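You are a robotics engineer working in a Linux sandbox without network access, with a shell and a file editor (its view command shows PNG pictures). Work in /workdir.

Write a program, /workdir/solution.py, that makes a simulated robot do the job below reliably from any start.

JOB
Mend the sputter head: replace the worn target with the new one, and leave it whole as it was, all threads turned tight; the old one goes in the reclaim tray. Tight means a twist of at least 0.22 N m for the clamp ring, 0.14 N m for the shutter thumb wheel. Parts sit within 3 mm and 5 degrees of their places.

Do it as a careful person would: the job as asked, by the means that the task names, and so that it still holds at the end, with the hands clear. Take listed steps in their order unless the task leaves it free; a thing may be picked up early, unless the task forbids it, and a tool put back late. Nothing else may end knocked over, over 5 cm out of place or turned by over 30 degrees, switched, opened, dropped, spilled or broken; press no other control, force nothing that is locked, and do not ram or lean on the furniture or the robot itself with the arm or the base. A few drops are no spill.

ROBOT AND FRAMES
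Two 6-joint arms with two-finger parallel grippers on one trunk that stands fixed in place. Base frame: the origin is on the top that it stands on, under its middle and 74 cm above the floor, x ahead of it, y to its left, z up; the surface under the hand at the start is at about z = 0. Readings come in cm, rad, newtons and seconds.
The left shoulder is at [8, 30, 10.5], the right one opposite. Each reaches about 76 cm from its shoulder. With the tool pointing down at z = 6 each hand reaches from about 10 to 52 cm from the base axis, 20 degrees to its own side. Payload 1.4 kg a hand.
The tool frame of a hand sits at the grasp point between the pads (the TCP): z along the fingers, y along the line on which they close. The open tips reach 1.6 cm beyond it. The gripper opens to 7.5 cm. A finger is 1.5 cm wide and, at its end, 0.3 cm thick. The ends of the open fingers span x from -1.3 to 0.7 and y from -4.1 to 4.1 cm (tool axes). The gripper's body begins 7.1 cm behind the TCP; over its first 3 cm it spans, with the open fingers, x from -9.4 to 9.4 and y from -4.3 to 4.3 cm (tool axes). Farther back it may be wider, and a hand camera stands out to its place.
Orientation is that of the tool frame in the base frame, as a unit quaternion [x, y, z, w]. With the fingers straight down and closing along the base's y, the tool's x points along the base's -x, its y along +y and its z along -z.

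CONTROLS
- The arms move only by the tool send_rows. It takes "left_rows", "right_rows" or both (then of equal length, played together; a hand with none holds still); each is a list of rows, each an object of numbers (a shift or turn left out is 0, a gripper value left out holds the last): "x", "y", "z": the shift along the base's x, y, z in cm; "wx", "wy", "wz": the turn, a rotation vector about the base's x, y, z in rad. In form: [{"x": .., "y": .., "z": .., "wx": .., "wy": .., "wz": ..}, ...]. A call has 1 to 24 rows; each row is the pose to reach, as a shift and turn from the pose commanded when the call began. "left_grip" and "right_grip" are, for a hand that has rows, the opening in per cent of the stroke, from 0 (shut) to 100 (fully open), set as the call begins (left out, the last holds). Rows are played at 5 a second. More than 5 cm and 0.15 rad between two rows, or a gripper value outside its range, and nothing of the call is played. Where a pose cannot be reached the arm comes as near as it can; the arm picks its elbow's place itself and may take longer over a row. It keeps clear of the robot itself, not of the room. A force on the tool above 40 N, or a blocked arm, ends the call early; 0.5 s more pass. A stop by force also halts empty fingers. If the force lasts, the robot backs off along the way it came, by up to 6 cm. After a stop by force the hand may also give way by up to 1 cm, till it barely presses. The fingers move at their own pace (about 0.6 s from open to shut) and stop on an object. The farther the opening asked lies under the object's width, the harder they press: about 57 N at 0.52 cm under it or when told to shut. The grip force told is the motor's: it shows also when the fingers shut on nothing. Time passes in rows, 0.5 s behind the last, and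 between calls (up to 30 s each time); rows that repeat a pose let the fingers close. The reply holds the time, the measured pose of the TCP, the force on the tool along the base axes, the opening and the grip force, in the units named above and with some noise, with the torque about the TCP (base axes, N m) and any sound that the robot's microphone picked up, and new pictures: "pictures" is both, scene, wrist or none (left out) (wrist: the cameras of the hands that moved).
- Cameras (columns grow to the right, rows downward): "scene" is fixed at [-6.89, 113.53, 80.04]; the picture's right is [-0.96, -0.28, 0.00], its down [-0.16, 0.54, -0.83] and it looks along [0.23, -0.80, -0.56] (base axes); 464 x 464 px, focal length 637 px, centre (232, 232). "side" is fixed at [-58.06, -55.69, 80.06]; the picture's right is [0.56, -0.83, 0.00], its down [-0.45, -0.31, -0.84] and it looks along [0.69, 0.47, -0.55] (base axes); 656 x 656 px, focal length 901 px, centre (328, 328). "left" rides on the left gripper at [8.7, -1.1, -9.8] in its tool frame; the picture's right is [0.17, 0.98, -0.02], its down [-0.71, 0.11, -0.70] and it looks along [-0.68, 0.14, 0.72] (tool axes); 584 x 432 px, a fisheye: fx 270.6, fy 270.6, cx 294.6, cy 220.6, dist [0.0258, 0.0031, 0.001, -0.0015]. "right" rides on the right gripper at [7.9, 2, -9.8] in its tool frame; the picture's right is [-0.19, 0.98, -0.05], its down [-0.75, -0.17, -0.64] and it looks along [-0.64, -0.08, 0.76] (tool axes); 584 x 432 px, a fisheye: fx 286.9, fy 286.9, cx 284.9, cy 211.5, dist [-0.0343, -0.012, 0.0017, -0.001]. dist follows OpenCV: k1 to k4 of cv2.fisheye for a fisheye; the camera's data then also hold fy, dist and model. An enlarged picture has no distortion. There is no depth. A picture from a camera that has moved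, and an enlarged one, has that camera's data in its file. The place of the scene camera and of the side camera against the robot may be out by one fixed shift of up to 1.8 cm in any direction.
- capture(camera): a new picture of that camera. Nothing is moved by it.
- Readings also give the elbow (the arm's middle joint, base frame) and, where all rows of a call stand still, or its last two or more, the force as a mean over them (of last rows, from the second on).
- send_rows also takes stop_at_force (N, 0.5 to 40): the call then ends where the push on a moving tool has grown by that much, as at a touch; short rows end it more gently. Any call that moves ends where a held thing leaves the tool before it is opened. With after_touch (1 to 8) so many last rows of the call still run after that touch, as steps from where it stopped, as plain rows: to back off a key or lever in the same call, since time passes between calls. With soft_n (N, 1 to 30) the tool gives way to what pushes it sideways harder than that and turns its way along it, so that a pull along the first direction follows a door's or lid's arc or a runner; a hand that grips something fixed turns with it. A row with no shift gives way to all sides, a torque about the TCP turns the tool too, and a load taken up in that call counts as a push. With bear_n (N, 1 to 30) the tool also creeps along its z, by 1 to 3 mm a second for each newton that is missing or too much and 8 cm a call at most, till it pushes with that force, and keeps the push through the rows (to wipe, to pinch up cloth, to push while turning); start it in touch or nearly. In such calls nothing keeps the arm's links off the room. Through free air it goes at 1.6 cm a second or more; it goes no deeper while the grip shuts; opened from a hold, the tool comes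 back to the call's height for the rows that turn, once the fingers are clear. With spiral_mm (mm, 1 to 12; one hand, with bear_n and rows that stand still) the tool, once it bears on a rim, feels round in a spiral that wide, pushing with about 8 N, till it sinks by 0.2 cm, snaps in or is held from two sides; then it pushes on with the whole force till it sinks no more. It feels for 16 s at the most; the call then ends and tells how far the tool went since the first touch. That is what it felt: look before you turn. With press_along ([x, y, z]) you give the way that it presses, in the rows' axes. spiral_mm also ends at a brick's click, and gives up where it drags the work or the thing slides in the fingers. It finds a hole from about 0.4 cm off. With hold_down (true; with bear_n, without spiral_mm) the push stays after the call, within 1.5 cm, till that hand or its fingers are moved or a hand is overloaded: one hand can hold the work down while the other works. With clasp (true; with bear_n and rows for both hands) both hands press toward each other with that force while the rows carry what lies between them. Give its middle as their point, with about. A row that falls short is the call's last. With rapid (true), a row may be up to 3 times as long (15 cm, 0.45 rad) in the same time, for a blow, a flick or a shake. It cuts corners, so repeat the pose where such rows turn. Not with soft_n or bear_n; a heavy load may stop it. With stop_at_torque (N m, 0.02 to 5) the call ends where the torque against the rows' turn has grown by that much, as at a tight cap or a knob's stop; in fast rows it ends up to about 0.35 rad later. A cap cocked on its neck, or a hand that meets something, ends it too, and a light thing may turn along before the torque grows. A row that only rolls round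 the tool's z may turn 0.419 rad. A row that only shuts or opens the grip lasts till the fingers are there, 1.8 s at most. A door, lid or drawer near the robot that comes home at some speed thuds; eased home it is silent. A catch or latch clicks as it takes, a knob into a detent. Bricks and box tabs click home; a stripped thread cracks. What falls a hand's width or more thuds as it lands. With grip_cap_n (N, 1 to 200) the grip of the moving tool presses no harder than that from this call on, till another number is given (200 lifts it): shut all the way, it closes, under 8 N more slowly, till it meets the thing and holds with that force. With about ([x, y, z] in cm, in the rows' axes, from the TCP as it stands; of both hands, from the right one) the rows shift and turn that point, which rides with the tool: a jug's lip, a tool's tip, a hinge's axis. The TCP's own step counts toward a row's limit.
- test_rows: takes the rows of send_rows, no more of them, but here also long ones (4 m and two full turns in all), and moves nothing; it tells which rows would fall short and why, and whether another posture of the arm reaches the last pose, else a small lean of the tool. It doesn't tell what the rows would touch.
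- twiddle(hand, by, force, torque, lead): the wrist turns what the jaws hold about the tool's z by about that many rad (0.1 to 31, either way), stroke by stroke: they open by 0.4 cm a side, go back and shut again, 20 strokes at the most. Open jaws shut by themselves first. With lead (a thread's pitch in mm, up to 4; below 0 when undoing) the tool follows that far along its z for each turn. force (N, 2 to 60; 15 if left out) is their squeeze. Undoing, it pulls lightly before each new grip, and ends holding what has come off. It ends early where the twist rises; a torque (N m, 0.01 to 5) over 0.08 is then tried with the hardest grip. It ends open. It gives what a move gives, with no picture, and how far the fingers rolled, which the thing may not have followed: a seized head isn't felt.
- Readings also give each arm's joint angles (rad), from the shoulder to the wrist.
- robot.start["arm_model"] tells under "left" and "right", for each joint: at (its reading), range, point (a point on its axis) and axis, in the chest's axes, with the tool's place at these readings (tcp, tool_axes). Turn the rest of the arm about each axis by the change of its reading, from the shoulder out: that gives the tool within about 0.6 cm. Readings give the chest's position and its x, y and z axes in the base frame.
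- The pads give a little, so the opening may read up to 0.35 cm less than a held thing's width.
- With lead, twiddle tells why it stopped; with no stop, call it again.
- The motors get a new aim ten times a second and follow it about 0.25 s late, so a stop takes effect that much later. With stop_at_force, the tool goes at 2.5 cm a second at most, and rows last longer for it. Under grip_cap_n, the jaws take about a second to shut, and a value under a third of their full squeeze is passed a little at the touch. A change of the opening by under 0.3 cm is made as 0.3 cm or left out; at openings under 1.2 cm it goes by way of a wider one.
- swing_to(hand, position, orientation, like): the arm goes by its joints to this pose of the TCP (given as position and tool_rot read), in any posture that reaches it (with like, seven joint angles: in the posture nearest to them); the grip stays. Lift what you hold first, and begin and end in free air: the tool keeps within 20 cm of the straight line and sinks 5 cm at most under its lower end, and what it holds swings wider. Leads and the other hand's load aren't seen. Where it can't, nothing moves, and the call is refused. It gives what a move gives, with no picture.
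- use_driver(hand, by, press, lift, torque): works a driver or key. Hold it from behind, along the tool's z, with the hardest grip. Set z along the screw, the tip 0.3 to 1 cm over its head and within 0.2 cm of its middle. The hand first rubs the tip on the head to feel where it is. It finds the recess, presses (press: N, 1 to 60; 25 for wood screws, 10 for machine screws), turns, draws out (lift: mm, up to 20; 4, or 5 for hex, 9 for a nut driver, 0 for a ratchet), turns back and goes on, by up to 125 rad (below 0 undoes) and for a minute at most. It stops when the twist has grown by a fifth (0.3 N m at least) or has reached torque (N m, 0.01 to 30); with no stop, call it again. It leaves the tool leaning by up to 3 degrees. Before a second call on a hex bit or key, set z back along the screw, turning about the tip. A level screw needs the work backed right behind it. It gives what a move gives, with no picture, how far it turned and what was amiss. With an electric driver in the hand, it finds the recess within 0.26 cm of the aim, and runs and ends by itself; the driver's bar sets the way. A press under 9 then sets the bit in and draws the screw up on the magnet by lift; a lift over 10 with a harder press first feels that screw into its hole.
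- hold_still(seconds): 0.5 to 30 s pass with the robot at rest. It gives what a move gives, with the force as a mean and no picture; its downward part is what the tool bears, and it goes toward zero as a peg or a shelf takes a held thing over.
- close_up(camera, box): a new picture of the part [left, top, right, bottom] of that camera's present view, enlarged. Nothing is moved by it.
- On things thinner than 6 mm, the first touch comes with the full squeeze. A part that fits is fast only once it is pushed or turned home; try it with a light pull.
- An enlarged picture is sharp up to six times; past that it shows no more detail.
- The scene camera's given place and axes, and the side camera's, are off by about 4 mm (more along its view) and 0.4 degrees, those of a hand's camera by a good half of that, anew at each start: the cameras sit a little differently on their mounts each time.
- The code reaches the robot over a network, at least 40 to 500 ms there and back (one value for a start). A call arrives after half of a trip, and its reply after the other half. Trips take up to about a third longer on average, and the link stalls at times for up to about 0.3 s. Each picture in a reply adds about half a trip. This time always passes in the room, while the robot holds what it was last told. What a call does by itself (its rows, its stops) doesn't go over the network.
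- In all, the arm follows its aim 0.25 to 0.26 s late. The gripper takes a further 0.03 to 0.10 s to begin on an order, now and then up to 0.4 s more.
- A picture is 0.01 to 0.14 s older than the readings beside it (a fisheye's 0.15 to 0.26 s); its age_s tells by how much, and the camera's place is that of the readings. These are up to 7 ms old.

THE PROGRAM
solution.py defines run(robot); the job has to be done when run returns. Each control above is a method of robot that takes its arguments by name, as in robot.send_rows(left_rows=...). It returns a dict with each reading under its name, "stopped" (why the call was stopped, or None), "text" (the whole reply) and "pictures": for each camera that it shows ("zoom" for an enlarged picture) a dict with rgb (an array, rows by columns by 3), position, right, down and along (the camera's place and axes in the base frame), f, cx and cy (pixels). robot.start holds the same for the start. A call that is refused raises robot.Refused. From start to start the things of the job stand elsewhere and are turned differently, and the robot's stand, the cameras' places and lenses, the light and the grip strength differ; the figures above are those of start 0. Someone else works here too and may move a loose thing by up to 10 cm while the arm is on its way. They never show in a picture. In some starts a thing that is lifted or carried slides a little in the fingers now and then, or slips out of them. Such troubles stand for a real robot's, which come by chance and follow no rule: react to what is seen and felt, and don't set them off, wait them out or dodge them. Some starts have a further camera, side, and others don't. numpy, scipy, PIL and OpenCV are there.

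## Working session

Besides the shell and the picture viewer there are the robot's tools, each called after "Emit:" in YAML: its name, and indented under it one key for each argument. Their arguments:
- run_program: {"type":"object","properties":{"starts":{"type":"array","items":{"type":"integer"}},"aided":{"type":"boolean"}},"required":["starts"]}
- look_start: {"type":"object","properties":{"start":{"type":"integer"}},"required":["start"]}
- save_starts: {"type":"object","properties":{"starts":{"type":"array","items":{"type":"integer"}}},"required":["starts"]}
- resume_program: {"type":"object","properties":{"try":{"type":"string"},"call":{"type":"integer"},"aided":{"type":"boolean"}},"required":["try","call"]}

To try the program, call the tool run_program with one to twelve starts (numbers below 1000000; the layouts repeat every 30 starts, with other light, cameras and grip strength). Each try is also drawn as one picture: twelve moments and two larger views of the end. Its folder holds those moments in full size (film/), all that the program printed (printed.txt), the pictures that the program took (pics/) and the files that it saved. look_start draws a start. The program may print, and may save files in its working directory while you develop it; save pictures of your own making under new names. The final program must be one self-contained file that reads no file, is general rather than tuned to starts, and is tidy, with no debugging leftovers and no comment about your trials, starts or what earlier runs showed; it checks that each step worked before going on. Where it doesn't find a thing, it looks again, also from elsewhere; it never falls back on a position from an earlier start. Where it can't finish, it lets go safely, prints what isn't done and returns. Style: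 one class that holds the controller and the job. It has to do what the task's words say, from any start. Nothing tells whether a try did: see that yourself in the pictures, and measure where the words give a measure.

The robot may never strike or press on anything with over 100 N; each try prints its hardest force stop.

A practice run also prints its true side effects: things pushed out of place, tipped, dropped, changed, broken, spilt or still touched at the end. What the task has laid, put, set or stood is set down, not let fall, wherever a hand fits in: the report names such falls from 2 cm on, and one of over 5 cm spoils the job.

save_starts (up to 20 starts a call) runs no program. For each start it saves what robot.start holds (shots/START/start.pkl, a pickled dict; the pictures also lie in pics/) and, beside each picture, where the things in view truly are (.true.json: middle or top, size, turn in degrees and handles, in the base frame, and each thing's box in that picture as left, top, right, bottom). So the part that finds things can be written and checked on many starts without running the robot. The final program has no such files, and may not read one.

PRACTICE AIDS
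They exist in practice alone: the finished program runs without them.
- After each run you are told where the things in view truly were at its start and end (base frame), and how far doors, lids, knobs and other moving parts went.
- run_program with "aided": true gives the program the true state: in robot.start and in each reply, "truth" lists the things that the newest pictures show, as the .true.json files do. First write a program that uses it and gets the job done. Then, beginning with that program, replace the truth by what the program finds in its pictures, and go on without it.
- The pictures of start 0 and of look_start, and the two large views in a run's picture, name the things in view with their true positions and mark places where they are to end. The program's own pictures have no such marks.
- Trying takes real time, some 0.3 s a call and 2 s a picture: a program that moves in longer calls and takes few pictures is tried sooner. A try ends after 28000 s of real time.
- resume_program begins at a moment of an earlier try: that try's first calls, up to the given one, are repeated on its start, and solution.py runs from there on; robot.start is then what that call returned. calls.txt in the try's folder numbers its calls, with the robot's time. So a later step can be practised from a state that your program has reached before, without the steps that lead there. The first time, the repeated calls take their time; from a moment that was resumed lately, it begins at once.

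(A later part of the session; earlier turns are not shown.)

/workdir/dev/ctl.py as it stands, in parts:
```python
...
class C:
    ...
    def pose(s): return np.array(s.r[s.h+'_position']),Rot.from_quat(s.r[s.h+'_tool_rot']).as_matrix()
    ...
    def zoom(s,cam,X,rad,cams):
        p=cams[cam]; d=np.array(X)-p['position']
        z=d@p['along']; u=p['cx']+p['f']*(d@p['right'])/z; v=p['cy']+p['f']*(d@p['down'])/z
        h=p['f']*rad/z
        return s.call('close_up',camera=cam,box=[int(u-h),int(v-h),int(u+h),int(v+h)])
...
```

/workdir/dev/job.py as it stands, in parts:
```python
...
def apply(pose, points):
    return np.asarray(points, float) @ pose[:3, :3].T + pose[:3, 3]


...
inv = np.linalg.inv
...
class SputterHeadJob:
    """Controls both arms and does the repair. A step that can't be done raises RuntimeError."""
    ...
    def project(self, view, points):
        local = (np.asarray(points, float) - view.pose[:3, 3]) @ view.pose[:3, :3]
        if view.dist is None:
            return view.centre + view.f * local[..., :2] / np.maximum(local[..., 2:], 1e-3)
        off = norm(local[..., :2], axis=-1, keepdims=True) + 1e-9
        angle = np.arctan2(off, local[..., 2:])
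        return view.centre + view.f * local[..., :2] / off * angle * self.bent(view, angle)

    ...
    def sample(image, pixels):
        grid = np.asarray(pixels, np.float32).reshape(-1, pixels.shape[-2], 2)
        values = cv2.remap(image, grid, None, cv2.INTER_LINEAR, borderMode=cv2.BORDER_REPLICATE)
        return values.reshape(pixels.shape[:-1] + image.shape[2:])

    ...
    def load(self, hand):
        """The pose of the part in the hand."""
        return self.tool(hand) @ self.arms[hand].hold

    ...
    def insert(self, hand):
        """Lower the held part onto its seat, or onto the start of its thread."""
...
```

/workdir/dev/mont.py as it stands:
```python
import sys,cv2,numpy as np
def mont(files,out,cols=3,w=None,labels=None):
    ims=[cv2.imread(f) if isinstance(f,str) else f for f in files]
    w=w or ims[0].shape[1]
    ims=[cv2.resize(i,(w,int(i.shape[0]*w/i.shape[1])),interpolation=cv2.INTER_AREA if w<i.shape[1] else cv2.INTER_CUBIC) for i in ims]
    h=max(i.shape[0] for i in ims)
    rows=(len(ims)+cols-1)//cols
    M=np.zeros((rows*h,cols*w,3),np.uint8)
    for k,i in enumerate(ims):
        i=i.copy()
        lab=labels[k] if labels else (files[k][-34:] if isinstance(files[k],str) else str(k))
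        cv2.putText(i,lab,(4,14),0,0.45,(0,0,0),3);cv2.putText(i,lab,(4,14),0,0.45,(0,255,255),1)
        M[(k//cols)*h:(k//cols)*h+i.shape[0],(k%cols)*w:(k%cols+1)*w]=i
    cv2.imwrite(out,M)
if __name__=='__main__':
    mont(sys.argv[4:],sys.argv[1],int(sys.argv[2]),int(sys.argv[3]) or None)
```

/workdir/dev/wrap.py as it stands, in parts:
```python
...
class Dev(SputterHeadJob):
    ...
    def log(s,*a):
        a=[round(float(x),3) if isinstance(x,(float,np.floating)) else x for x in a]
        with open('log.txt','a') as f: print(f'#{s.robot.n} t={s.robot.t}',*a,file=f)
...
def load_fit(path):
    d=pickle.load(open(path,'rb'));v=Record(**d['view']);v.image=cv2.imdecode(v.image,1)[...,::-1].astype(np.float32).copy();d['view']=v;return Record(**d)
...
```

```bash
cd /workdir && grep -v "use \|d \[ *-\?0\. \+-\?0\. \+-\?0\.\]" runs/029_start159/log.txt | awk -F'[# ]' '($2>=305&&$2<=319)||($2>=350&&$2<=360)||$2>=412' | cut -c1-150; grep -E "^#(31[3-7]|35[4-8]|44[6-9]|45[0-6]) " runs/029_start159/calls.log | cut -c1-260; grep -n "scene" runs/029_start159/calls.log | cut -c1-60; ls runs/029_start159/pics | grep png | tr '\n' ' '; python3 - <<'E'
import glob,json
L=[p[:-5]+'.png' for p in sorted(glob.glob('/workdir/runs/029_start159/pics/*zoom.json')) if json.load(open(p))['position'][2]>50]
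print(L);open('/tmp/L','w').write(' '.join(L))
E
rm -f v/a.jpg; python3 dev/mont.py v/a.jpg 4 420 $(cat /tmp/L) runs/029_start159/fits/{0315_target,0353_ring,0241_target}.jpg $(ls runs/029_start159/fits/*shield.jpg | tail -2)
```

```text
#305 t=514.2   fit target 0.54 tilt 90 d [-0.19 -0.37  0.42] [0.3 0.3 0.4]
#305 t=514.2   fit target 0.583 tilt 91 d [-0.23 -0.31  0.41] [0.7 0.6 0.8]
#305 t=514.2 find_part left new target -> True ([33.8, 49.0, 0.7], -139.0, 90, [-1.5, 2.9])
#305 t=514.2 plan_grip left new target -> 0.24 ([33.8, 49.0, 0.7], -139.0, 90, [-1.5, 2.9])
#305 t=514.2 plan_grip right new target -> -1.09 ([33.8, 49.0, 0.7], -139.0, 90, [-1.5, 2.9])
#305 t=514.2 plan_grip left new target -> 0.24 ([33.8, 49.0, 0.7], -139.0, 90, [-1.5, 2.9])
#308 t=524.6   fit target 0.684 tilt 91 d [-0.31 -0.   -0.08] [0.8 0.7 0. ]
#309 t=526.2   settle 1 [-0.13  0.04  0.09] [-0.4  0.1  0.2]
#312 t=529.5   settle 3 [-0.11  0.05 -0.31] [0.2 0.  0.1]
#315 t=533.3   fit target 0.702 tilt 91 d [ 0.22 -0.16 -0.06] [ 0.2  0.2 -0.1]
#315 t=533.3 pick new target -> left ([33.9, 48.9, 1.9], -138.0, 90, [-0.3, 4.0])
#316 t=538.0 CHECKPOINT fail
#319 t=542.8 TOPPLE clamp ring
#319 t=542.8 plan_grip left clamp ring -> 1.0 None
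#319 t=542.8 plan_grip right clamp ring -> 1.0 None
#350 t=596.4   fit ring 0.566 tilt 90 d [ 0.05  0.08 -0.28] [0.8 1.6 1.2]
#350 t=596.4   fit ring 0.408 tilt 87 d [ 0.16  0.04 -0.31] [-0.4 -0.8 -0.3]
#350 t=596.4 find_part right clamp ring -> True ([22.3, -2.8, 1.4], -116.0, 90, [-1.7, 4.5])
#350 t=596.4 TOPPLE clamp ring
#350 t=596.4 plan_grip left clamp ring -> -1.69 ([22.3, -2.8, 1.4], -116.0, 90, [-1.7, 4.5])
#350 t=596.4 plan_grip right clamp ring -> 0.5 ([22.3, -2.8, 1.4], -116.0, 90, [-1.7, 4.5])
#350 t=596.4 plan_grip right clamp ring -> 0.5 ([22.3, -2.8, 1.4], -116.0, 90, [-1.7, 4.5])
#353 t=607.1   fit ring 0.536 tilt 89 d [-0.61  0.19  0.09] [0.4 0.9 0.8]
#354 t=608.7   settle 1 [ 0.1  -0.02  0.06] [-0.3  0.4 -0.6]
#357 t=613.2   settle 3 [0.13 0.14 1.46] [-0.3  0.7 -1.1]
#358 t=616.8 CHECKPOINT fail
#412 t=702.7   fit collar 0.705 d [ 0.04 -0.01 -0.05] [-0.5  0.6  0. ]
#412 t=702.7   fit collar 0.705 tilt 179 d [ 0.05  0.   -0.05] [-0.5  0.6  0. ]
#412 t=702.7 find_part left friction collar -> True None
#412 t=702.7 TOPPLE shield
#412 t=702.7 plan_grip left shield -> 1.0 None
#412 t=702.7 plan_grip right shield -> -1.09 None
#412 t=702.7 plan_grip left shield -> 1.0 None
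#415 t=708.4   fit shield 0.509 d [-0.28  0.18  0.04] [ 1.6  0.7 -0. ]
#416 t=709.8   settle 1 [0.07 0.09 0.08] [-0.6 -0.2  0.4]
#417 t=712.2   settle 1 [0.02 0.01 0.03] [-0.  -0.2  0. ]
#420 t=716.1   fit shield 0.529 d [-0.11 -0.1  -0.02] [-0.4 -0.4 -0.2]
#420 t=716.1 pick shield -> left None
#426 t=726.9 lower 4 [24.18 25.89 -0.69] None [ 0.55  0.28  0.77 -0.51 -0.61  0.76]
#432 t=736.8   scan 0.399 0.399 [29.08 27.77 -3.87] 3.929
#432 t=736.8   fit shield 0.35 0.284 d [-0.15  0.03 -1.25] [-3.3 -9.6  0.3]
#433 t=736.8   fit shield 0.195 d [-0.05 -0.39 -0.16] [-2.8  1.8  0.1]
#433 t=736.8   fit shield 0.157 tilt 170 d [-0.32 -0.25  0.34] [-1.1  9.5  0.4]
#433 t=736.8   scan 0.396 0.396 [24.14 23.32  1.88] 89.84
#434 t=736.8   fit shield 0.313 tilt 89 d [0.   0.04 0.02] [ 1.  -0.1  0.2]
#434 t=736.8   fit shield 0.468 tilt 91 d [-0.1  -0.79  0.17] [ 1.3 -0.1  0.3]
#434 t=736.8   scan 0.385 0.385 [27.31 15.52  5.13] 172.731
#435 t=736.8   fit shield 0.176 tilt 162 d [-0.05  0.04 -0.52] [-10.2  -7.1   0.7]
#435 t=736.8   fit shield 0.125 d [-0.33 -0.25  0.04] [-13.1   0.2   0.2]
#437 t=750.6   scan 0.36 0.36 [27.97 23.55 -2.24] 9.217
#437 t=750.6   fit shield 0.382 d [-0.15  0.02 -1.15] [  0.4 -12.2   0.1]
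#438 t=750.6   fit shield 0.166 d [-0.1   0.24 -0.04] [-1.1 -1.9  0.2]
#438 t=750.6   fit shield 0.13 tilt 164 d [ 0.22 -0.43  0.13] [-2.   6.9 -0.4]
#438 t=750.6   scan 0.522 0.522 [25.02 23.48  0.35] 90.315
#439 t=750.6   fit shield 0.291 tilt 89 d [ 0.18 -0.01  0.34] [ 1.8 -0.1 -0.3]
#439 t=750.6   fit shield 0.229 tilt 97 d [ 0.33 -0.27  0.25] [ 7.8 -0.7  2.8]
#439 t=750.6   scan 0.354 0.354 [23.78 25.59  4.66] 177.181
#440 t=750.6   fit shield 0.154 tilt 166 d [-0.11  0.13 -0.16] [ -2.8 -14.   -0.5]
#440 t=750.6   fit shield 0.112 d [0.74 0.01 0.63] [-1.  -8.1 -0.3]
#442 t=761.6   scan 0.428 0.428 [28.5  26.18 -4.07] 7.381
#442 t=761.6   fit shield 0.304 d [-0.03  0.14 -2.12] [-8.1 -4.5 -0.1]
#443 t=761.6   fit shield 0.182 d [0.22 0.08 0.17] [ 1.2 -3.5 -0.1]
#443 t=761.6   fit shield 0.192 tilt 171 d [-0.04 -0.52 -0.36] [ 5.8 -0.7 -0.5]
#443 t=761.6   scan 0.45 0.45 [24.23 23.04  1.99] 90.189
#444 t=761.6   fit shield 0.407 tilt 89 d [ 0.02  0.03 -0.01] [ 0.7 -0.1  0.3]
#444 t=761.6   fit shield 0.466 tilt 91 d [-0.09 -0.84  0.06] [ 0.7 -0.1  0.3]
#444 t=761.6   scan 0.333 0.333 [23.22 25.81  5.66] 175.182
#445 t=761.6   fit shield 0.334 tilt 162 d [ 0.1  -0.04  0.01] [  0.2 -14.5  -0.6]
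#445 t=761.6   fit shield 0.138 d [-0.01  0.04 -0.03] [0.5 0.4 0. ]
#445 t=761.6 find_part left shield -> True None
#445 t=761.6 CHECKPOINT toppled shield
#445 t=761.6 plan_grip left shield -> -0.06 None
#445 t=761.6 plan_grip right shield -> -1.9 None
#445 t=761.6 plan_grip left shield -> -0.06 None
#448 t=776.4   fit shield 0.547 tilt 91 d [ 0.2  -0.96  0.05] [ 0.8 -0.1 -0.4]
#450 t=778.9   settle 2 [ 0.09 -0.04 -0.04] [0.  0.1 0. ]
#453 t=783.8 CHECKPOINT fail
#313 t=531.7 send_rows {'grip_cap_n': 30, 'left_grip': 0.0, 'left_rows': 5} p=[34.11, 47.69, 1.37] F=[-0.6, 0.0, 1.4] T=[-0.02, 0.0, 0.03] gap=2.99/26.6 q6=1.962 
#314 t=533.3 send_rows {'left_rows': 5} p=[34.05, 47.64, 2.59] F=[1.2, 0.0, -0.8] T=[0.0, 0.0, 0.0] gap=2.99/26.5 q6=1.965 
#315 t=533.3 close_up {'camera': 'left', 'box': [251, 158, 351, 256]}
#316 t=538.0 send_rows {'left_rows': 20} p=[32.89, 47.83, 8.33] F=[-0.2, -2.3, -0.1] T=[-0.06, -0.03, -0.01] gap=1.07/0.0 q6=1.141 ['stopped in row 17 (left hand): the held thing left the tool; the commanded pose is now the measured one']
#317 t=540.1 hold_still {'seconds': 1.5}
#354 t=608.7 send_rows {'right_rows': 3} p=[23.56, -3.59, 5.87] F=[-4.5, -1.9, 0.0] T=[-0.13, -0.07, -0.01] gap=5.51/0.0 q6=0.904 
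#355 t=610.7 send_rows {'right_rows': 7} p=[23.45, -3.6, 4.34] F=[0.1, 0.6, 9.7] T=[-0.78, -0.72, 0.22] gap=5.49/0.1 q6=0.902 
#356 t=612.1 send_rows {'right_rows': 4} p=[23.54, -3.49, 4.22] F=[3.4, 0.1, 16.4] T=[-1.27, -1.1, 0.27] gap=5.49/0.0 q6=0.911 
#357 t=613.2 send_rows {'right_rows': 3} p=[23.6, -3.45, 4.23] F=[1.9, -0.1, 25.2] T=[-2.25, -1.83, 0.62] gap=5.46/0.1 q6=0.911 
#358 t=616.8 send_rows {'grip_cap_n': 30, 'right_grip': 0.0, 'right_rows': 5} p=[23.36, -3.72, 2.41] F=[1.7, -3.1, 15.1] T=[-0.98, -1.4, -0.35] gap=0.0/1.2 q6=0.902 
#446 t=771.8 send_rows {'grip_cap_n': 200, 'left_grip': 86.87, 'left_rows': 3} p=[22.2, 26.43, 19.07] F=[1.5, -0.3, -0.1] T=[0.0, 0.04, 0.05] gap=6.55/0.0 q6=-0.056 
#447 t=776.4 send_rows {'left_grip': 86.87, 'left_rows': 20} p=[23.47, 25.54, 7.54] F=[0.9, -0.4, 1.8] T=[0.06, 0.09, 0.02] gap=6.55/0.1 q6=-0.672 
#448 t=776.4 close_up {'camera': 'left', 'box': [223, 135, 367, 261]}
#449 t=778.2 send_rows {'left_rows': 4} p=[23.69, 24.74, 6.34] F=[0.7, 0.9, 0.0] T=[-0.02, 0.05, 0.01] gap=6.55/0.1 q6=-0.661 
#450 t=778.9 send_rows {'left_rows': 1} p=[23.76, 24.46, 6.41] F=[-0.3, 1.5, -0.6] T=[-0.02, 0.02, -0.03] gap=6.55/0.2 q6=-0.653 
#451 t=781.1 send_rows {'left_rows': 8} p=[23.77, 24.34, 5.45] F=[1.4, -0.4, 18.1] T=[-2.48, 0.01, -0.23] gap=6.55/0.0 q6=-0.644 
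#452 t=782.9 send_rows {'left_rows': 6} p=[23.69, 24.45, 5.24] F=[-2.1, -0.3, 34.9] T=[-4.4, 0.09, -0.26] gap=6.55/0.0 q6=-0.644 ['the left forearm leant on something, up to 8 N']
#453 t=783.8 send_rows {'left_rows': 5} p=[23.69, 24.64, 6.05] F=[0.7, 0.6, 1.8] T=[0.08, 0.06, -0.03] gap=6.55/0.1 q6=-0.644 ['the left forearm leant on something, up to 5 N', 'stops so far: 1, the hardest at 45 N', 'stopped in row 2 (left hand): the force on
#454 t=785.9 hold_still {'seconds': 1.5}
#455 t=787.1 send_rows {'left_grip': 86.87, 'left_rows': 3} p=[23.85, 24.47, 5.78] F=[0.0, -0.5, 1.8] T=[0.1, 0.07, -0.01] gap=6.55/0.0 q6=-0.644 ['stops so far: 1, the hardest at 45 N']
#456 t=788.8 send_rows {'left_rows': 6} p=[23.87, 24.34, 9.02] F=[0.3, 0.9, -1.6] T=[-0.03, -0.08, -0.06] gap=6.55/0.0 q6=-0.646 ['stops so far: 1, the hardest at 45 N']
17:#237 t=403.1 close_up {'camera': 'scene', 'box': [0, 215,
51:#271 t=462.0 close_up {'camera': 'scene', 'box': [0, 216,
74:#294 t=495.8 close_up {'camera': 'scene', 'box': [0, 215,
124:#344 t=588.6 close_up {'camera': 'scene', 'box': [248, 1
160:#380 t=657.0 close_up {'camera': 'scene', 'box': [52, 19
187:#407 t=695.9 close_up {'camera': 'scene', 'box': [54, 19
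207:#427 t=726.9 close_up {'camera': 'scene', 'box': [42, 20
259_left.png 263_zoom.png 269_zoom.png 277_zoom.png 281_left.png 282_zoom.png 283_zoom.png 284_zoom.png 287_left.png 288_zoom.png 289_zoom.png 290_zoom.png 292_left.png 293_zoom.png 294_zoom.png 299_zoom.png 307_zoom.png 313_zoom.png 318_left.png 319_zoom.png 322_zoom.png 330_zoom.png 338_zoom.png 342_left.png 343_zoom.png 344_zoom.png 345_zoom.png 347_left.png 348_zoom.png 349_zoom.png 353_zoom.png 360_zoom.png 368_zoom.png 369_right.png 371_zoom.png 372_right.png 374_zoom.png 375_right.png 378_zoom.png 385_zoom.png 391_zoom.png 395_right.png 396_zoom.png 397_zoom.png 400_zoom.png 414_zoom.png 421_zoom.png 429_zoom.png 433_left.png 434_zoom.png 435_zoom.png 436_zoom.png 438_left.png 439_zoom.png 440_zoom.png 443_zoom.png 450_zoom.png 457_zoom.png 461_left.png 462_zoom.png 465_zoom.png 470_zoom.png 477_zoom.png 483_left.png 484_zoom.png 485_zoom.png 486_zoom.png 488_left.png 489_zoom.png 490_zoom.png 491_zoom.png 493_left.png 494_zoom.png 495_zoom.png 496_zoom.png 500_zoom.png ['/workdir/runs/029_start159/pics/277_zoom.png', '/workdir/runs/029_start159/pics/313_zoom.png', '/workdir/runs/029_start159/pics/338_zoom.png', '/workdir/runs/029_start159/pics/391_zoom.png', '/workdir/runs/029_start159/pics/429_zoom.png', '/workdir/runs/029_start159/pics/457_zoom.png', '/workdir/runs/029_start159/pics/477_zoom.png']
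```

View /workdir/v/a.jpg

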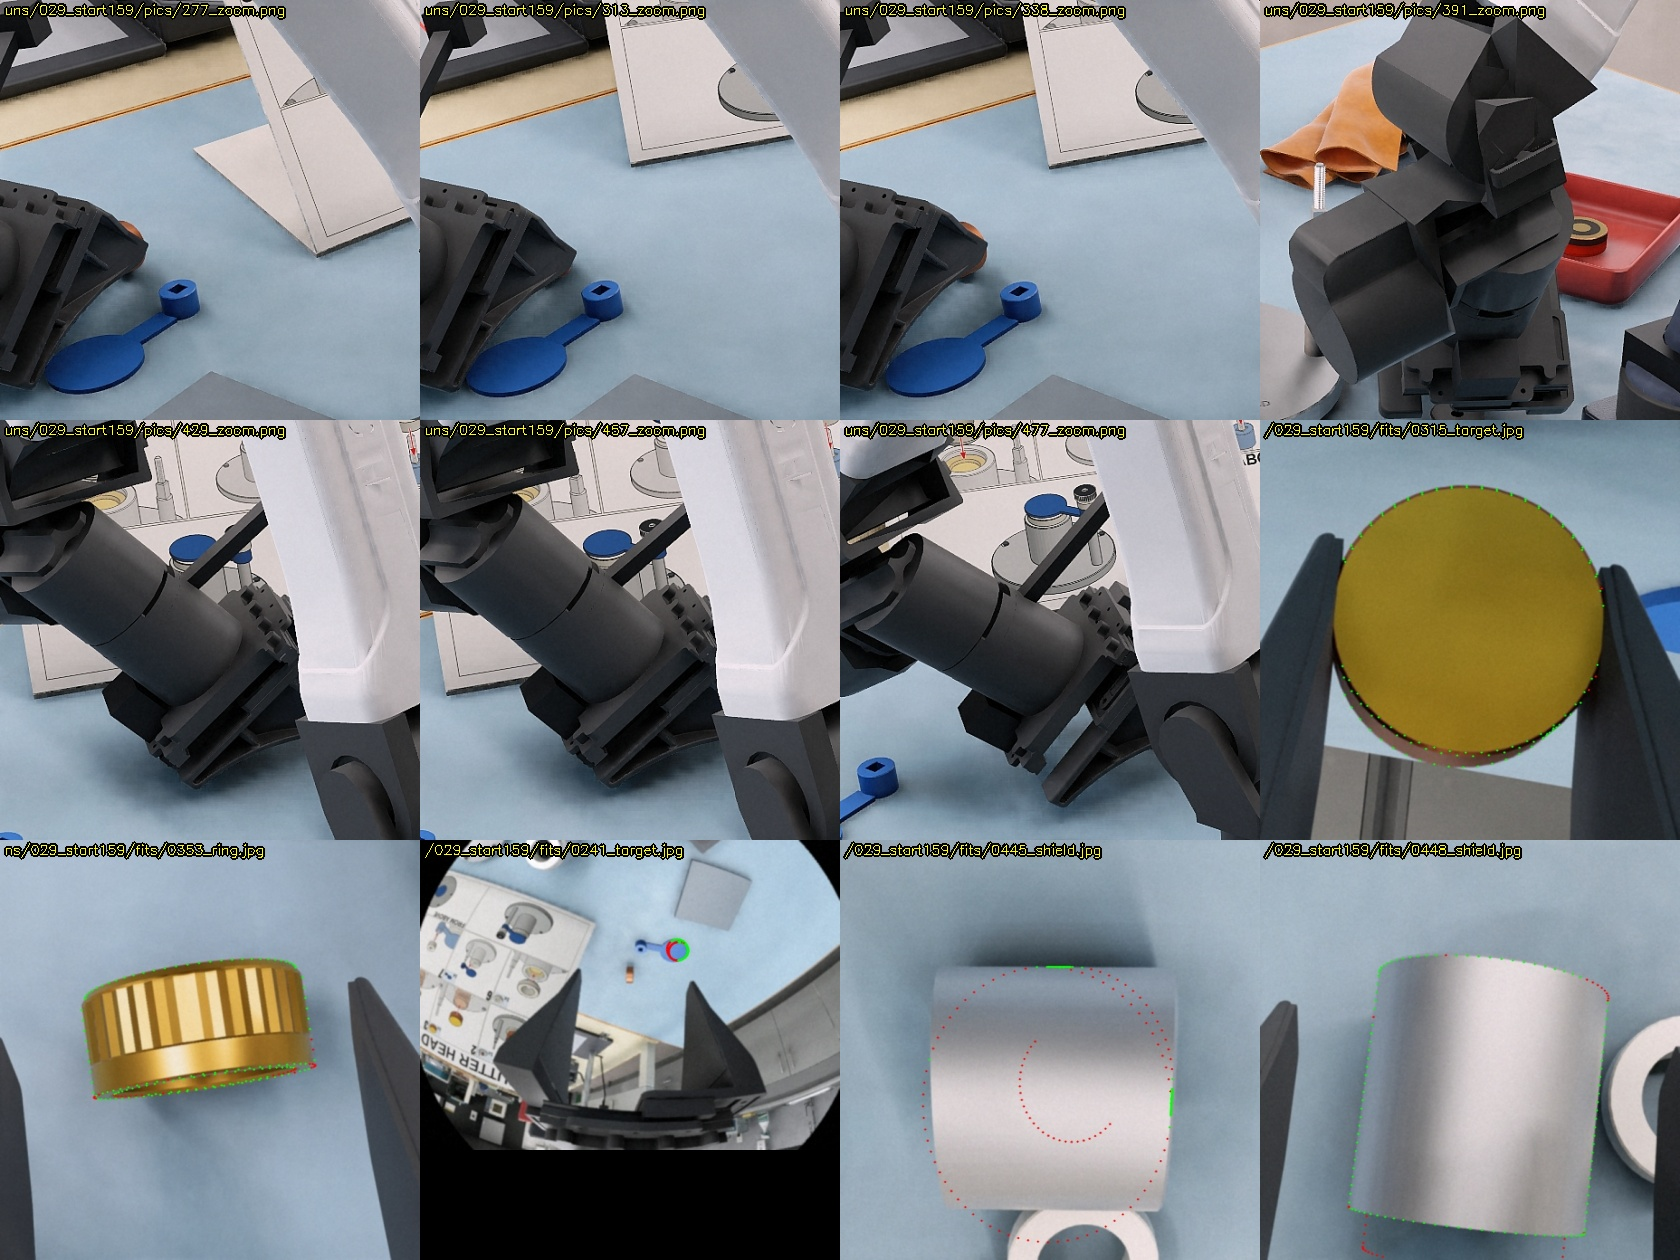

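```bash
cd /workdir && cat > /tmp/t3.py <<'E'
import sys,glob; sys.path.insert(0,'/workdir/dev')
from wrap import *
j=SputterHeadJob.__new__(SputterHeadJob)
a=np.linspace(0,6.28,16,endpoint=False)
def meas(f):
    y=np.float32(np.log(cv2.GaussianBlur(f.view.image,(0,0),2)+10)@(-1,1.9,-.9))
    e=apply(inv(f.pose),f.view.pose[:3,3]);b=np.arctan2(e[1],e[0])+np.linspace(-.6,.6,5)
    t=j.sample(y,j.project(f.view,apply(f.pose,np.c_[np.cos(a),np.sin(a),1.28*(e[2]>0)+0*a]*f.size)))
    s=j.sample(y,j.project(f.view,apply(f.pose,np.c_[1.62*np.cos(b),1.62*np.sin(b),.6+0*b]*f.size)))
    return '%.2f/%.2f'%(np.median(t),np.median(s))
out=[]
for d in sorted(glob.glob('runs/02[0-7]_start*')):
    for p in sorted(glob.glob(d+'/fits/00*_target.pkl')):
        f=load_fit(p)
        if f.view.dist is None and f.score>.45: out.append(meas(f))
print(sorted(out))
for p in sorted(glob.glob('runs/029_start159/fits/*_target.pkl')):
    f=load_fit(p)
    if f.view.dist is None and f.score>.5: print(p[-15:],meas(f),f.truth.get('new target',{}).get('tilt'))
E
python3 /tmp/t3.py
```

```text
['0.07/0.21', '0.10/-0.17', '0.15/-0.06', '0.20/-0.22', '0.21/-0.08', '0.22/-0.27', '0.26/-0.20', '0.28/-0.11', '0.29/-0.27', '0.31/-0.20', '0.32/-0.15', '0.38/0.05', '0.44/-0.07', '0.44/-0.14', '0.45/-0.02', '0.46/0.37', '0.49/-0.10', '0.51/-0.24', '0.61/-0.18', '0.62/-0.07', '0.62/-0.30', '0.65/-0.31', '0.67/-0.07', '0.68/-0.24', '0.68/-0.38', '0.69/-0.31', '0.73/-0.21', '0.78/-0.18', '0.80/-0.05', '0.83/-0.03', '0.89/-0.06', '0.93/-0.07', '0.93/-0.28', '0.95/-0.14', '1.02/-0.10', '1.02/-0.20', '1.09/-0.17', '1.17/-0.02', '1.25/-0.03']
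0224_target.pkl 0.51/-0.16 0
0230_target.pkl 0.31/-0.14 1
0253_target.pkl 0.64/-0.11 90
0257_target.pkl -0.12/-0.18 90
0265_target.pkl -0.13/-0.17 90
0276_target.pkl -0.06/-0.15 180
0279_target.pkl -0.13/-0.12 180
0287_target.pkl -0.17/-0.14 179
0305_target.pkl 0.24/-0.12 90
0308_target.pkl 0.85/-0.18 90
0315_target.pkl 0.85/-0.17 90
```

```bash
cd /workdir && wc -l src/*.py && cat src/00_head.py src/10_model.py src/20_class.py
```

```text
  100 src/00_head.py
   78 src/10_model.py
  175 src/20_class.py
  270 src/30_vision.py
   97 src/40_measure.py
  170 src/45_plan.py
  147 src/50_motion.py
  329 src/60_steps.py
  232 src/70_find.py
  109 src/80_job.py
 1707 total
"""Replace the worn target of the sputter head and build the head up again.

Lengths are in cm and poses are 4 x 4 matrices in the base frame. The arms' readings are
some degrees off, so the hand cameras keep measuring the head's outline and a Kalman filter
learns the joints' offsets, the cameras' mounts and the head's place and size from that.
"""
from types import SimpleNamespace as Record

import cv2
import numpy as np
from scipy.ndimage import binary_fill_holes
from scipy.spatial import ConvexHull
from scipy.spatial.transform import Rotation


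def rot(vector):
    return Rotation.from_rotvec(vector).as_matrix()


def frame(place=(0, 0, 0), turn=(0, 0, 0)):
    """A pose from a place and a rotation vector or matrix."""
    pose = np.eye(4)
    pose[:3, :3] = turn if np.ndim(turn) == 2 else rot(turn)
    pose[:3, 3] = place
    return pose


def apply(pose, points):
    return np.asarray(points, float) @ pose[:3, :3].T + pose[:3, 3]


def nudged(pose, step):
    """The pose shifted by step[:3] and turned about its own origin by step[3:]."""
    return frame(pose[:3, 3] + step[:3], rot(step[3:]) @ pose[:3, :3])


def between(start, end):
    """The step that nudges start to end."""
    turn = Rotation.from_matrix(end[:3, :3] @ start[:3, :3].T).as_rotvec()
    return np.r_[end[:3, 3] - start[:3, 3], turn]


def raised(pose, height):
    return frame((0, 0, height)) @ pose


def swung(pose, point, turn):
    """The pose turned about a point by a rotation vector."""
    return frame(point, turn) @ frame(-np.asarray(point, float)) @ pose


def heading(pose):
    return np.arctan2(pose[1, 0], pose[0, 0])


def tilt(pose):
    return np.arccos(np.clip(pose[2, 2], -1, 1))


def levelled(pose):
    """The pose stood upright, unless it clearly slants."""
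    return pose if tilt(pose) > 0.1 else frame(pose[:3, 3], (0, 0, heading(pose)))


def wrapped(angle):
    return (angle + np.pi) % (2 * np.pi) - np.pi


def best_fit(fits):
    return max(fits, key=lambda fit: fit.credit)


def smeared(chart, spread):
    return cv2.GaussianBlur(np.float32(chart), (0, 0), spread / MAP_CELL)


def widened(chart, reach):
    cells = 2 * int(reach / MAP_CELL) + 1
    return cv2.dilate(np.float32(chart), cv2.getStructuringElement(cv2.MORPH_ELLIPSE, (cells, cells)))


def depth_in(region):
    """How far each cell of the map lies inside a region."""
    return cv2.distanceTransform(np.uint8(region), cv2.DIST_L2, 5) * MAP_CELL


def tube(radius, low, high, edges="", bore=0.0, x=0.0, y=0.0):
    """An upright ring. Edges that show: t top, b bottom, s sides, i and j the bore's two ends."""
    return Record(kind="tube", x=x, y=y, radius=radius, bore=bore, low=low, high=high, edges=edges)


def block(length, width, low, high, edges="", x=0.0):
    """A box along x. Edges that show: t and b lengthwise, e across the top, s upright."""
    return Record(kind="block", x=x, y=0.0, length=length, width=width, low=low, high=high,
                  edges=edges)


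inv = np.linalg.inv
norm = np.linalg.norm

# The head and its parts, for a flange 15 cm across. The post stands on the head's x axis.
POST_X = 6.125
POST_TOP = 12.49
BODY = [
    tube(7.476, 0, 1.135, "ts"), tube(7.33, 1.135, 1.25),
    *[tube(0.41, 1.25, 1.52, "tb", x=6.74 * np.cos(a), y=6.74 * np.sin(a))
      for a in np.radians([60, 120, 180])],
    tube(0.64, 1.25, 8.52, "ts", x=POST_X), block(0.76, 0.76, 8.52, 9.8, "s", x=POST_X),
    tube(0.31, 9.8, 12.3, "s", x=POST_X), tube(0.197, 12.3, POST_TOP, "t", x=POST_X),
    tube(2.492, 1.25, 2.0, "ts"), tube(1.854, 2.065, 4.69, "bs"),
    tube(1.825, 4.69, 5.05, "tsi", 1.714),
]
# Each part: its solids from its own foot up; the (x, z) of that foot on the head; the width that
# the fingers meet; and, above its foot, where the fingertips end and where it comes clear.
PARTS = {
    "thumb wheel": Record(
        shape=[tube(0.9, 0, 0.46, "", 0.33), tube(1.383, 0.46, 1.32, "tbs", 0.33),
               tube(1.27, 1.32, 1.39, "i", 0.33)],
        seat=(POST_X, 10.99), width=2.7, tips=0.3, clear=1.5),
    "friction collar": Record(
        shape=[tube(1.185, 0, 0.9, "tbs", 0.36)],
        seat=(POST_X, 10.07), width=2.3, tips=0.15, clear=2.42),
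    "shutter": Record(
        shape=[tube(1.033, 0, 1.54, "tbs", 0.45), block(2.7, 1.375, 0, 0.26, "tb", x=-2.38),
               tube(2.565, 0, 0.265, "tb", x=-POST_X)],
        seat=(POST_X, 8.525), width=2.03, tips=0.55, clear=3.97),
    "shield": Record(
        shape=[tube(2.813, 0, 5.65, "tbs", 1.49), tube(2.37, 5.725, 6.56, "tsi", 1.49)],
        seat=(0, 1.39), width=5.6, tips=3.9, clear=4.9),
    "clamp ring": Record(
        shape=[tube(2.312, 0, 1.93, "bsj", 1.9), tube(2.205, 1.74, 2.045, "ti", 1.418)],
        seat=(0, 4.227), width=4.55, tips=0.6, clear=1.75),
    "worn target": Record(
        shape=[tube(1.625, 0.04, 1.23, "tbs"), tube(1.175, 1.23, 1.28, "t"),
               tube(0.59, 1.23, 1.28, "t")],
        seat=(0, 4.7), width=3.22, tips=0.72, clear=0.37),
    "new target": Record(
        shape=[tube(1.625, 0.085, 1.24, "tbs"), tube(1.59, 1.24, 1.28, "t")],
        seat=(0, 4.7), width=3.22, tips=0.72, clear=0.37),
}
SHUTTER_DROOP = 0.0275
TRAY_FLOOR = 0.4
CARRY_GRIP = 30
ATTEMPTS = 6
# Each thread: its turns at most; the grip (N) to run it; and the torque reading (N m) at which it
# is tight, which lies above the twist asked for by as much as the joints' friction can add.
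THREADS = {"clamp ring": Record(turns=2.6, grip=18, tight=0.42),
           "thumb wheel": Record(turns=3.7, grip=28, tight=0.40)}
PITCH, THREAD_DEPTH = 0.1, 0.4

# The arms: sizes of the links and the joints' ranges, counted from the square posture.
HANDS = ("left", "right")
SHOULDER = {"left": np.array([6.0, 30.0, 10.5]), "right": np.array([6.0, -30.0, 10.5])}
SHOULDER_OUT, UPPER_ARM, FOREARM, WRIST_DROP = 2.0, 26.4, (24.5, 6.0), 7.4
WRIST_IN_TOOL = np.array([-4.4, 0.0, -16.63])
JOINT_LOW = np.array([-2.5, -1.5, -1.15, -3.0, -1.4, -2.02])
JOINT_HIGH = np.array([2.5, 2.0, 1.4, -0.05, 1.4, 2.02])
DOWN = np.diag([-1.0, 1.0, -1.0])
OPEN, EMPTY = 7.5, 0.5
TIP = 1.6
# Cuts through a finger: tool z, rear and front x, inner and outer face from the pad.
FINGER = [(TIP, -0.6, 0.45, 0.0, 0.25), (-1.2, -2.9, 0.65, 0.05, 0.65), (-6.3, -8.5, 1.0, 0.3, 2.5)]

# How far the hand may lean outward, the best first; and (roll, distance) to look at a place from.
LEANS = (0.2, 0.3, 0.1, 0.45, 0.0, -0.15, -0.3, 0.6, -0.45)
LOOKOUTS = ((0, 5), (1.3, 0), (-1.3, 0))
# The scores from which on a fitted outline is likely or sure to be the thing.
LIKELY, SURE = 0.41, 0.52

# The map of the table: the size of a cell, each cell's place, and how high small things lie.
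MAP_CELL = 0.4
MAP = np.stack(np.mgrid[-6:72:MAP_CELL, -70:70:MAP_CELL, :1], -1)[:, :, 0]
CLUTTER_HEIGHT = 4.5
# Colours: weights on the logarithms of red, green and blue, and the least sum.
TINTS = {"blue": ((-1, 0, 1), 0.55), "red": ((1, -1.9, 0.9), 0.2), "warm": ((0, 1, -1), 0.22),
         "gold": ((-1, 1.9, -0.9), 0.15)}


class SputterHeadJob:
    """Controls both arms and does the repair. A step that can't be done raises RuntimeError."""

    def __init__(self, robot):
        self.robot = robot
        self.reply = robot.start
        self.troubles = (RuntimeError, robot.Refused)
        self.arms = {}
        for index, hand in enumerate(HANDS):
            read = self.read_pose(hand)
            camera = self.view_of(robot.start["pictures"][hand]).pose
            self.arms[hand] = Record(
                read=read, aim=read, mount=inv(read) @ camera, slack=0.0, held=None, hold=None,
                gap=robot.start[hand + "_finger_gap"], first=5 + 18 * index, looks=0, felt=False,
                shortfalls=0)
        # Head (x, y, z, yaw, size), then for each arm: joint offsets, camera mount, local drift.
        self.drift = np.array([0.06] * 3 + [0.0025] * 3)
        arm = np.r_[0.04, 0.012, 0.012, 0.02, 0.06, 0.05, [0.25] * 3, [0.003] * 3, self.drift]
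        self.state = np.r_[0, 0, 0, 0, 1.0, np.zeros(36)]
        self.doubt = np.diag(np.r_[1.5, 1.5, 0.7, 0.1, 0.04, arm, arm] ** 2)
        self.mounted = ["worn target", "clamp ring", "shield", "shutter", "friction collar",
                        "thumb wheel"]
        # The poses of the other parts, and by how many quarter turns each is tipped over. The pose
        # kept for a tipped part is that of the spot it rests on.
        self.lying = {}
        self.tipped = dict.fromkeys(PARTS, 0)
        self.hand = None
        self.tray = np.eye(4)
        self.views = []
        self.free = self.bulk = self.skyline = np.zeros(MAP.shape[:2], np.float32)

    @staticmethod
    def require(condition, trouble):
        if not condition:
            raise RuntimeError(trouble)

    # ---------------------------------------------------------------- kinematics

    @staticmethod
    def forward(hand, joints):
        pose = frame(SHOULDER[hand], (0, 0, joints[0]))
        pose = pose @ frame((SHOULDER_OUT, 0, 0), (0, joints[1], 0))
        pose = pose @ frame((0, 0, UPPER_ARM), (0, joints[2], 0))
        pose = pose @ frame((FOREARM[0], 0, FOREARM[1]), (0, joints[3], 0))
        pose = pose @ frame((0, 0, -WRIST_DROP), (joints[4], 0, 0))
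        return pose @ frame(turn=rot((0, 0, joints[5])) @ DOWN) @ frame(-WRIST_IN_TOOL)

    @staticmethod
    def inverse(hand, pose):
        wrist = apply(pose, WRIST_IN_TOOL) - SHOULDER[hand]
        base = np.arctan2(wrist[1], wrist[0])
        hand_turn = Rotation.from_matrix(rot((0, 0, -base)) @ pose[:3, :3] @ DOWN)
        pitch, side, roll = hand_turn.as_euler("YXZ")
        out = norm(wrist[:2]) + WRIST_DROP * np.sin(pitch) - SHOULDER_OUT
        up = wrist[2] + WRIST_DROP * np.cos(pitch)
        fore = norm(FOREARM)
        cosine = (out ** 2 + up ** 2 - UPPER_ARM ** 2 - fore ** 2) / (2 * UPPER_ARM * fore)
        bend = np.arccos(np.clip(cosine, -1, 1))
        shoulder = np.arctan2(out, up) - np.arctan2(fore * np.sin(bend),
                                                    UPPER_ARM + fore * np.cos(bend))
        elbow = bend - np.arctan2(*FOREARM)
        return np.array([base, shoulder, elbow, pitch - shoulder - elbow, side, roll])

    def offsets(self, hand, state=None):
        """What the joints truly stand at beyond their readings."""
        arm = self.arms[hand]
        state = self.state if state is None else state
        return state[arm.first:arm.first + 6] + [arm.slack, 0, 0, 0, 0, 0]

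    def tool(self, hand, state=None, read=None):
        """Where the tool truly is, at the present reading or at another."""
        arm = self.arms[hand]
        state = self.state if state is None else state
        read = arm.read if read is None else read
        pose = self.forward(hand, self.inverse(hand, read) + self.offsets(hand, state))
        return nudged(pose, state[arm.first + 12:arm.first + 18])

    def camera(self, hand, state=None, read=None):
        """Where the hand's camera truly is."""
        arm = self.arms[hand]
        state = self.state if state is None else state
        mount = nudged(arm.mount, state[arm.first + 6:arm.first + 12])
        return self.tool(hand, state, read) @ mount

    def joints_for(self, hand, pose):
        """The joint readings at which the tool truly has this pose."""
        first = self.arms[hand].first
        drift = self.state[first + 12:first + 18]
        return self.inverse(hand, nudged(pose, -drift)) - self.offsets(hand)

    def reading_for(self, hand, pose):
        return self.forward(hand, self.joints_for(hand, pose))

    def reserve(self, hand, pose):
        """How far the joint nearest to its end is from it; below zero the pose is out of reach."""
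        joints = self.joints_for(hand, pose)
        return min(((joints - JOINT_LOW) * (1, 1, 0.5, 1, 1, 1)).min(), (JOINT_HIGH - joints).min())

    @staticmethod
    def outward(hand, pose, shift):
        """The pose shifted level, away from the shoulder."""
        out = (pose[:3, 3] - SHOULDER[hand]) * (1, 1, 0)
        return frame(shift * out / norm(out)) @ pose

    def eased(self, hand, pose):
        """The pose, leaning outward as much as the wrist needs to get there."""
        axis = np.cross((self.outward(hand, pose, 1) - pose)[:3, 3], (0, 0, 1))
        for _ in range(60):
            joints = self.joints_for(hand, pose)
            excess = max(joints[3] - JOINT_HIGH[3], JOINT_LOW[2] - joints[2])
            if excess <= 0:
                break
            pose = swung(pose, pose[:3, 3], axis * np.clip(0.6 * excess, 0.002, 0.03))
        return pose

    @staticmethod
    def hand_pose(tips, yaw, lean):
        """The tool pose with the fingertips at tips and the camera on the side of yaw."""
        turn = rot((0, 0, yaw + np.pi)) @ rot((0, -lean, 0)) @ DOWN
        return frame(tips, turn) @ frame((0, 0, -TIP))

    # ---------------------------------------------------------------- the head and its parts

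    def head(self, state=None):
        state = self.state if state is None else state
        return frame(state[:3], (0, 0, state[3]))

    @property
    def size(self):
        return self.state[4]

    def seat(self, name):
        """The pose of a part in its place on the head."""
        x, z = PARTS[name].seat
        return self.head() @ frame((x * self.size, 0, z * self.size))

    def place_of(self, name):
        return self.seat(name) if name in self.mounted else self.lying[name]

    def attitude(self, name, quarters=None):
        """A part's own pose when it rests on the origin, tipped as it is or by so many quarters."""
        quarters = self.tipped[name] if quarters is None else quarters
        half = max(solid.high for solid in PARTS[name].shape) * self.size / 2
        middle = PARTS[name].width * self.size / 2 if quarters == 1 else half
        return frame((0, 0, middle), (0, quarters * np.pi / 2, 0)) @ frame((0, 0, -half))

    def height_of(self, name):
        part = PARTS[name]
        return self.size * (part.width if self.tipped[name] == 1 else max(s.high for s in part.shape))

    def tips_of(self, name):
        """How high above what a part rests on the fingertips end."""
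        return self.height_of(name) / 2 - 0.35 if self.tipped[name] else PARTS[name].tips * self.size

    def head_shape(self, but=None):
        """The solids of the head with the parts that are on it now."""
        shape = list(BODY)
        for name in [name for name in self.mounted if name != but]:
            x, z = PARTS[name].seat
            for solid in PARTS[name].shape:
                lift = z + (SHUTTER_DROOP * solid.x if name == "shutter" else 0)
                shape.append(Record(**{**vars(solid), "x": solid.x + x, "low": solid.low + lift,
                                       "high": solid.high + lift}))
        return shape

    @staticmethod
    def finger_shape(gap):
        shape = []
        for side in (-1, 1):
            cuts = [[(x, side * (gap / 2 + face), z) for x in (rear, front) for face in faces]
                    for z, rear, front, *faces in FINGER]
            shape += [Record(kind="hull", planes=ConvexHull(low + high).equations)
                      for low, high in zip(cuts, cuts[1:])]
        return shape
```

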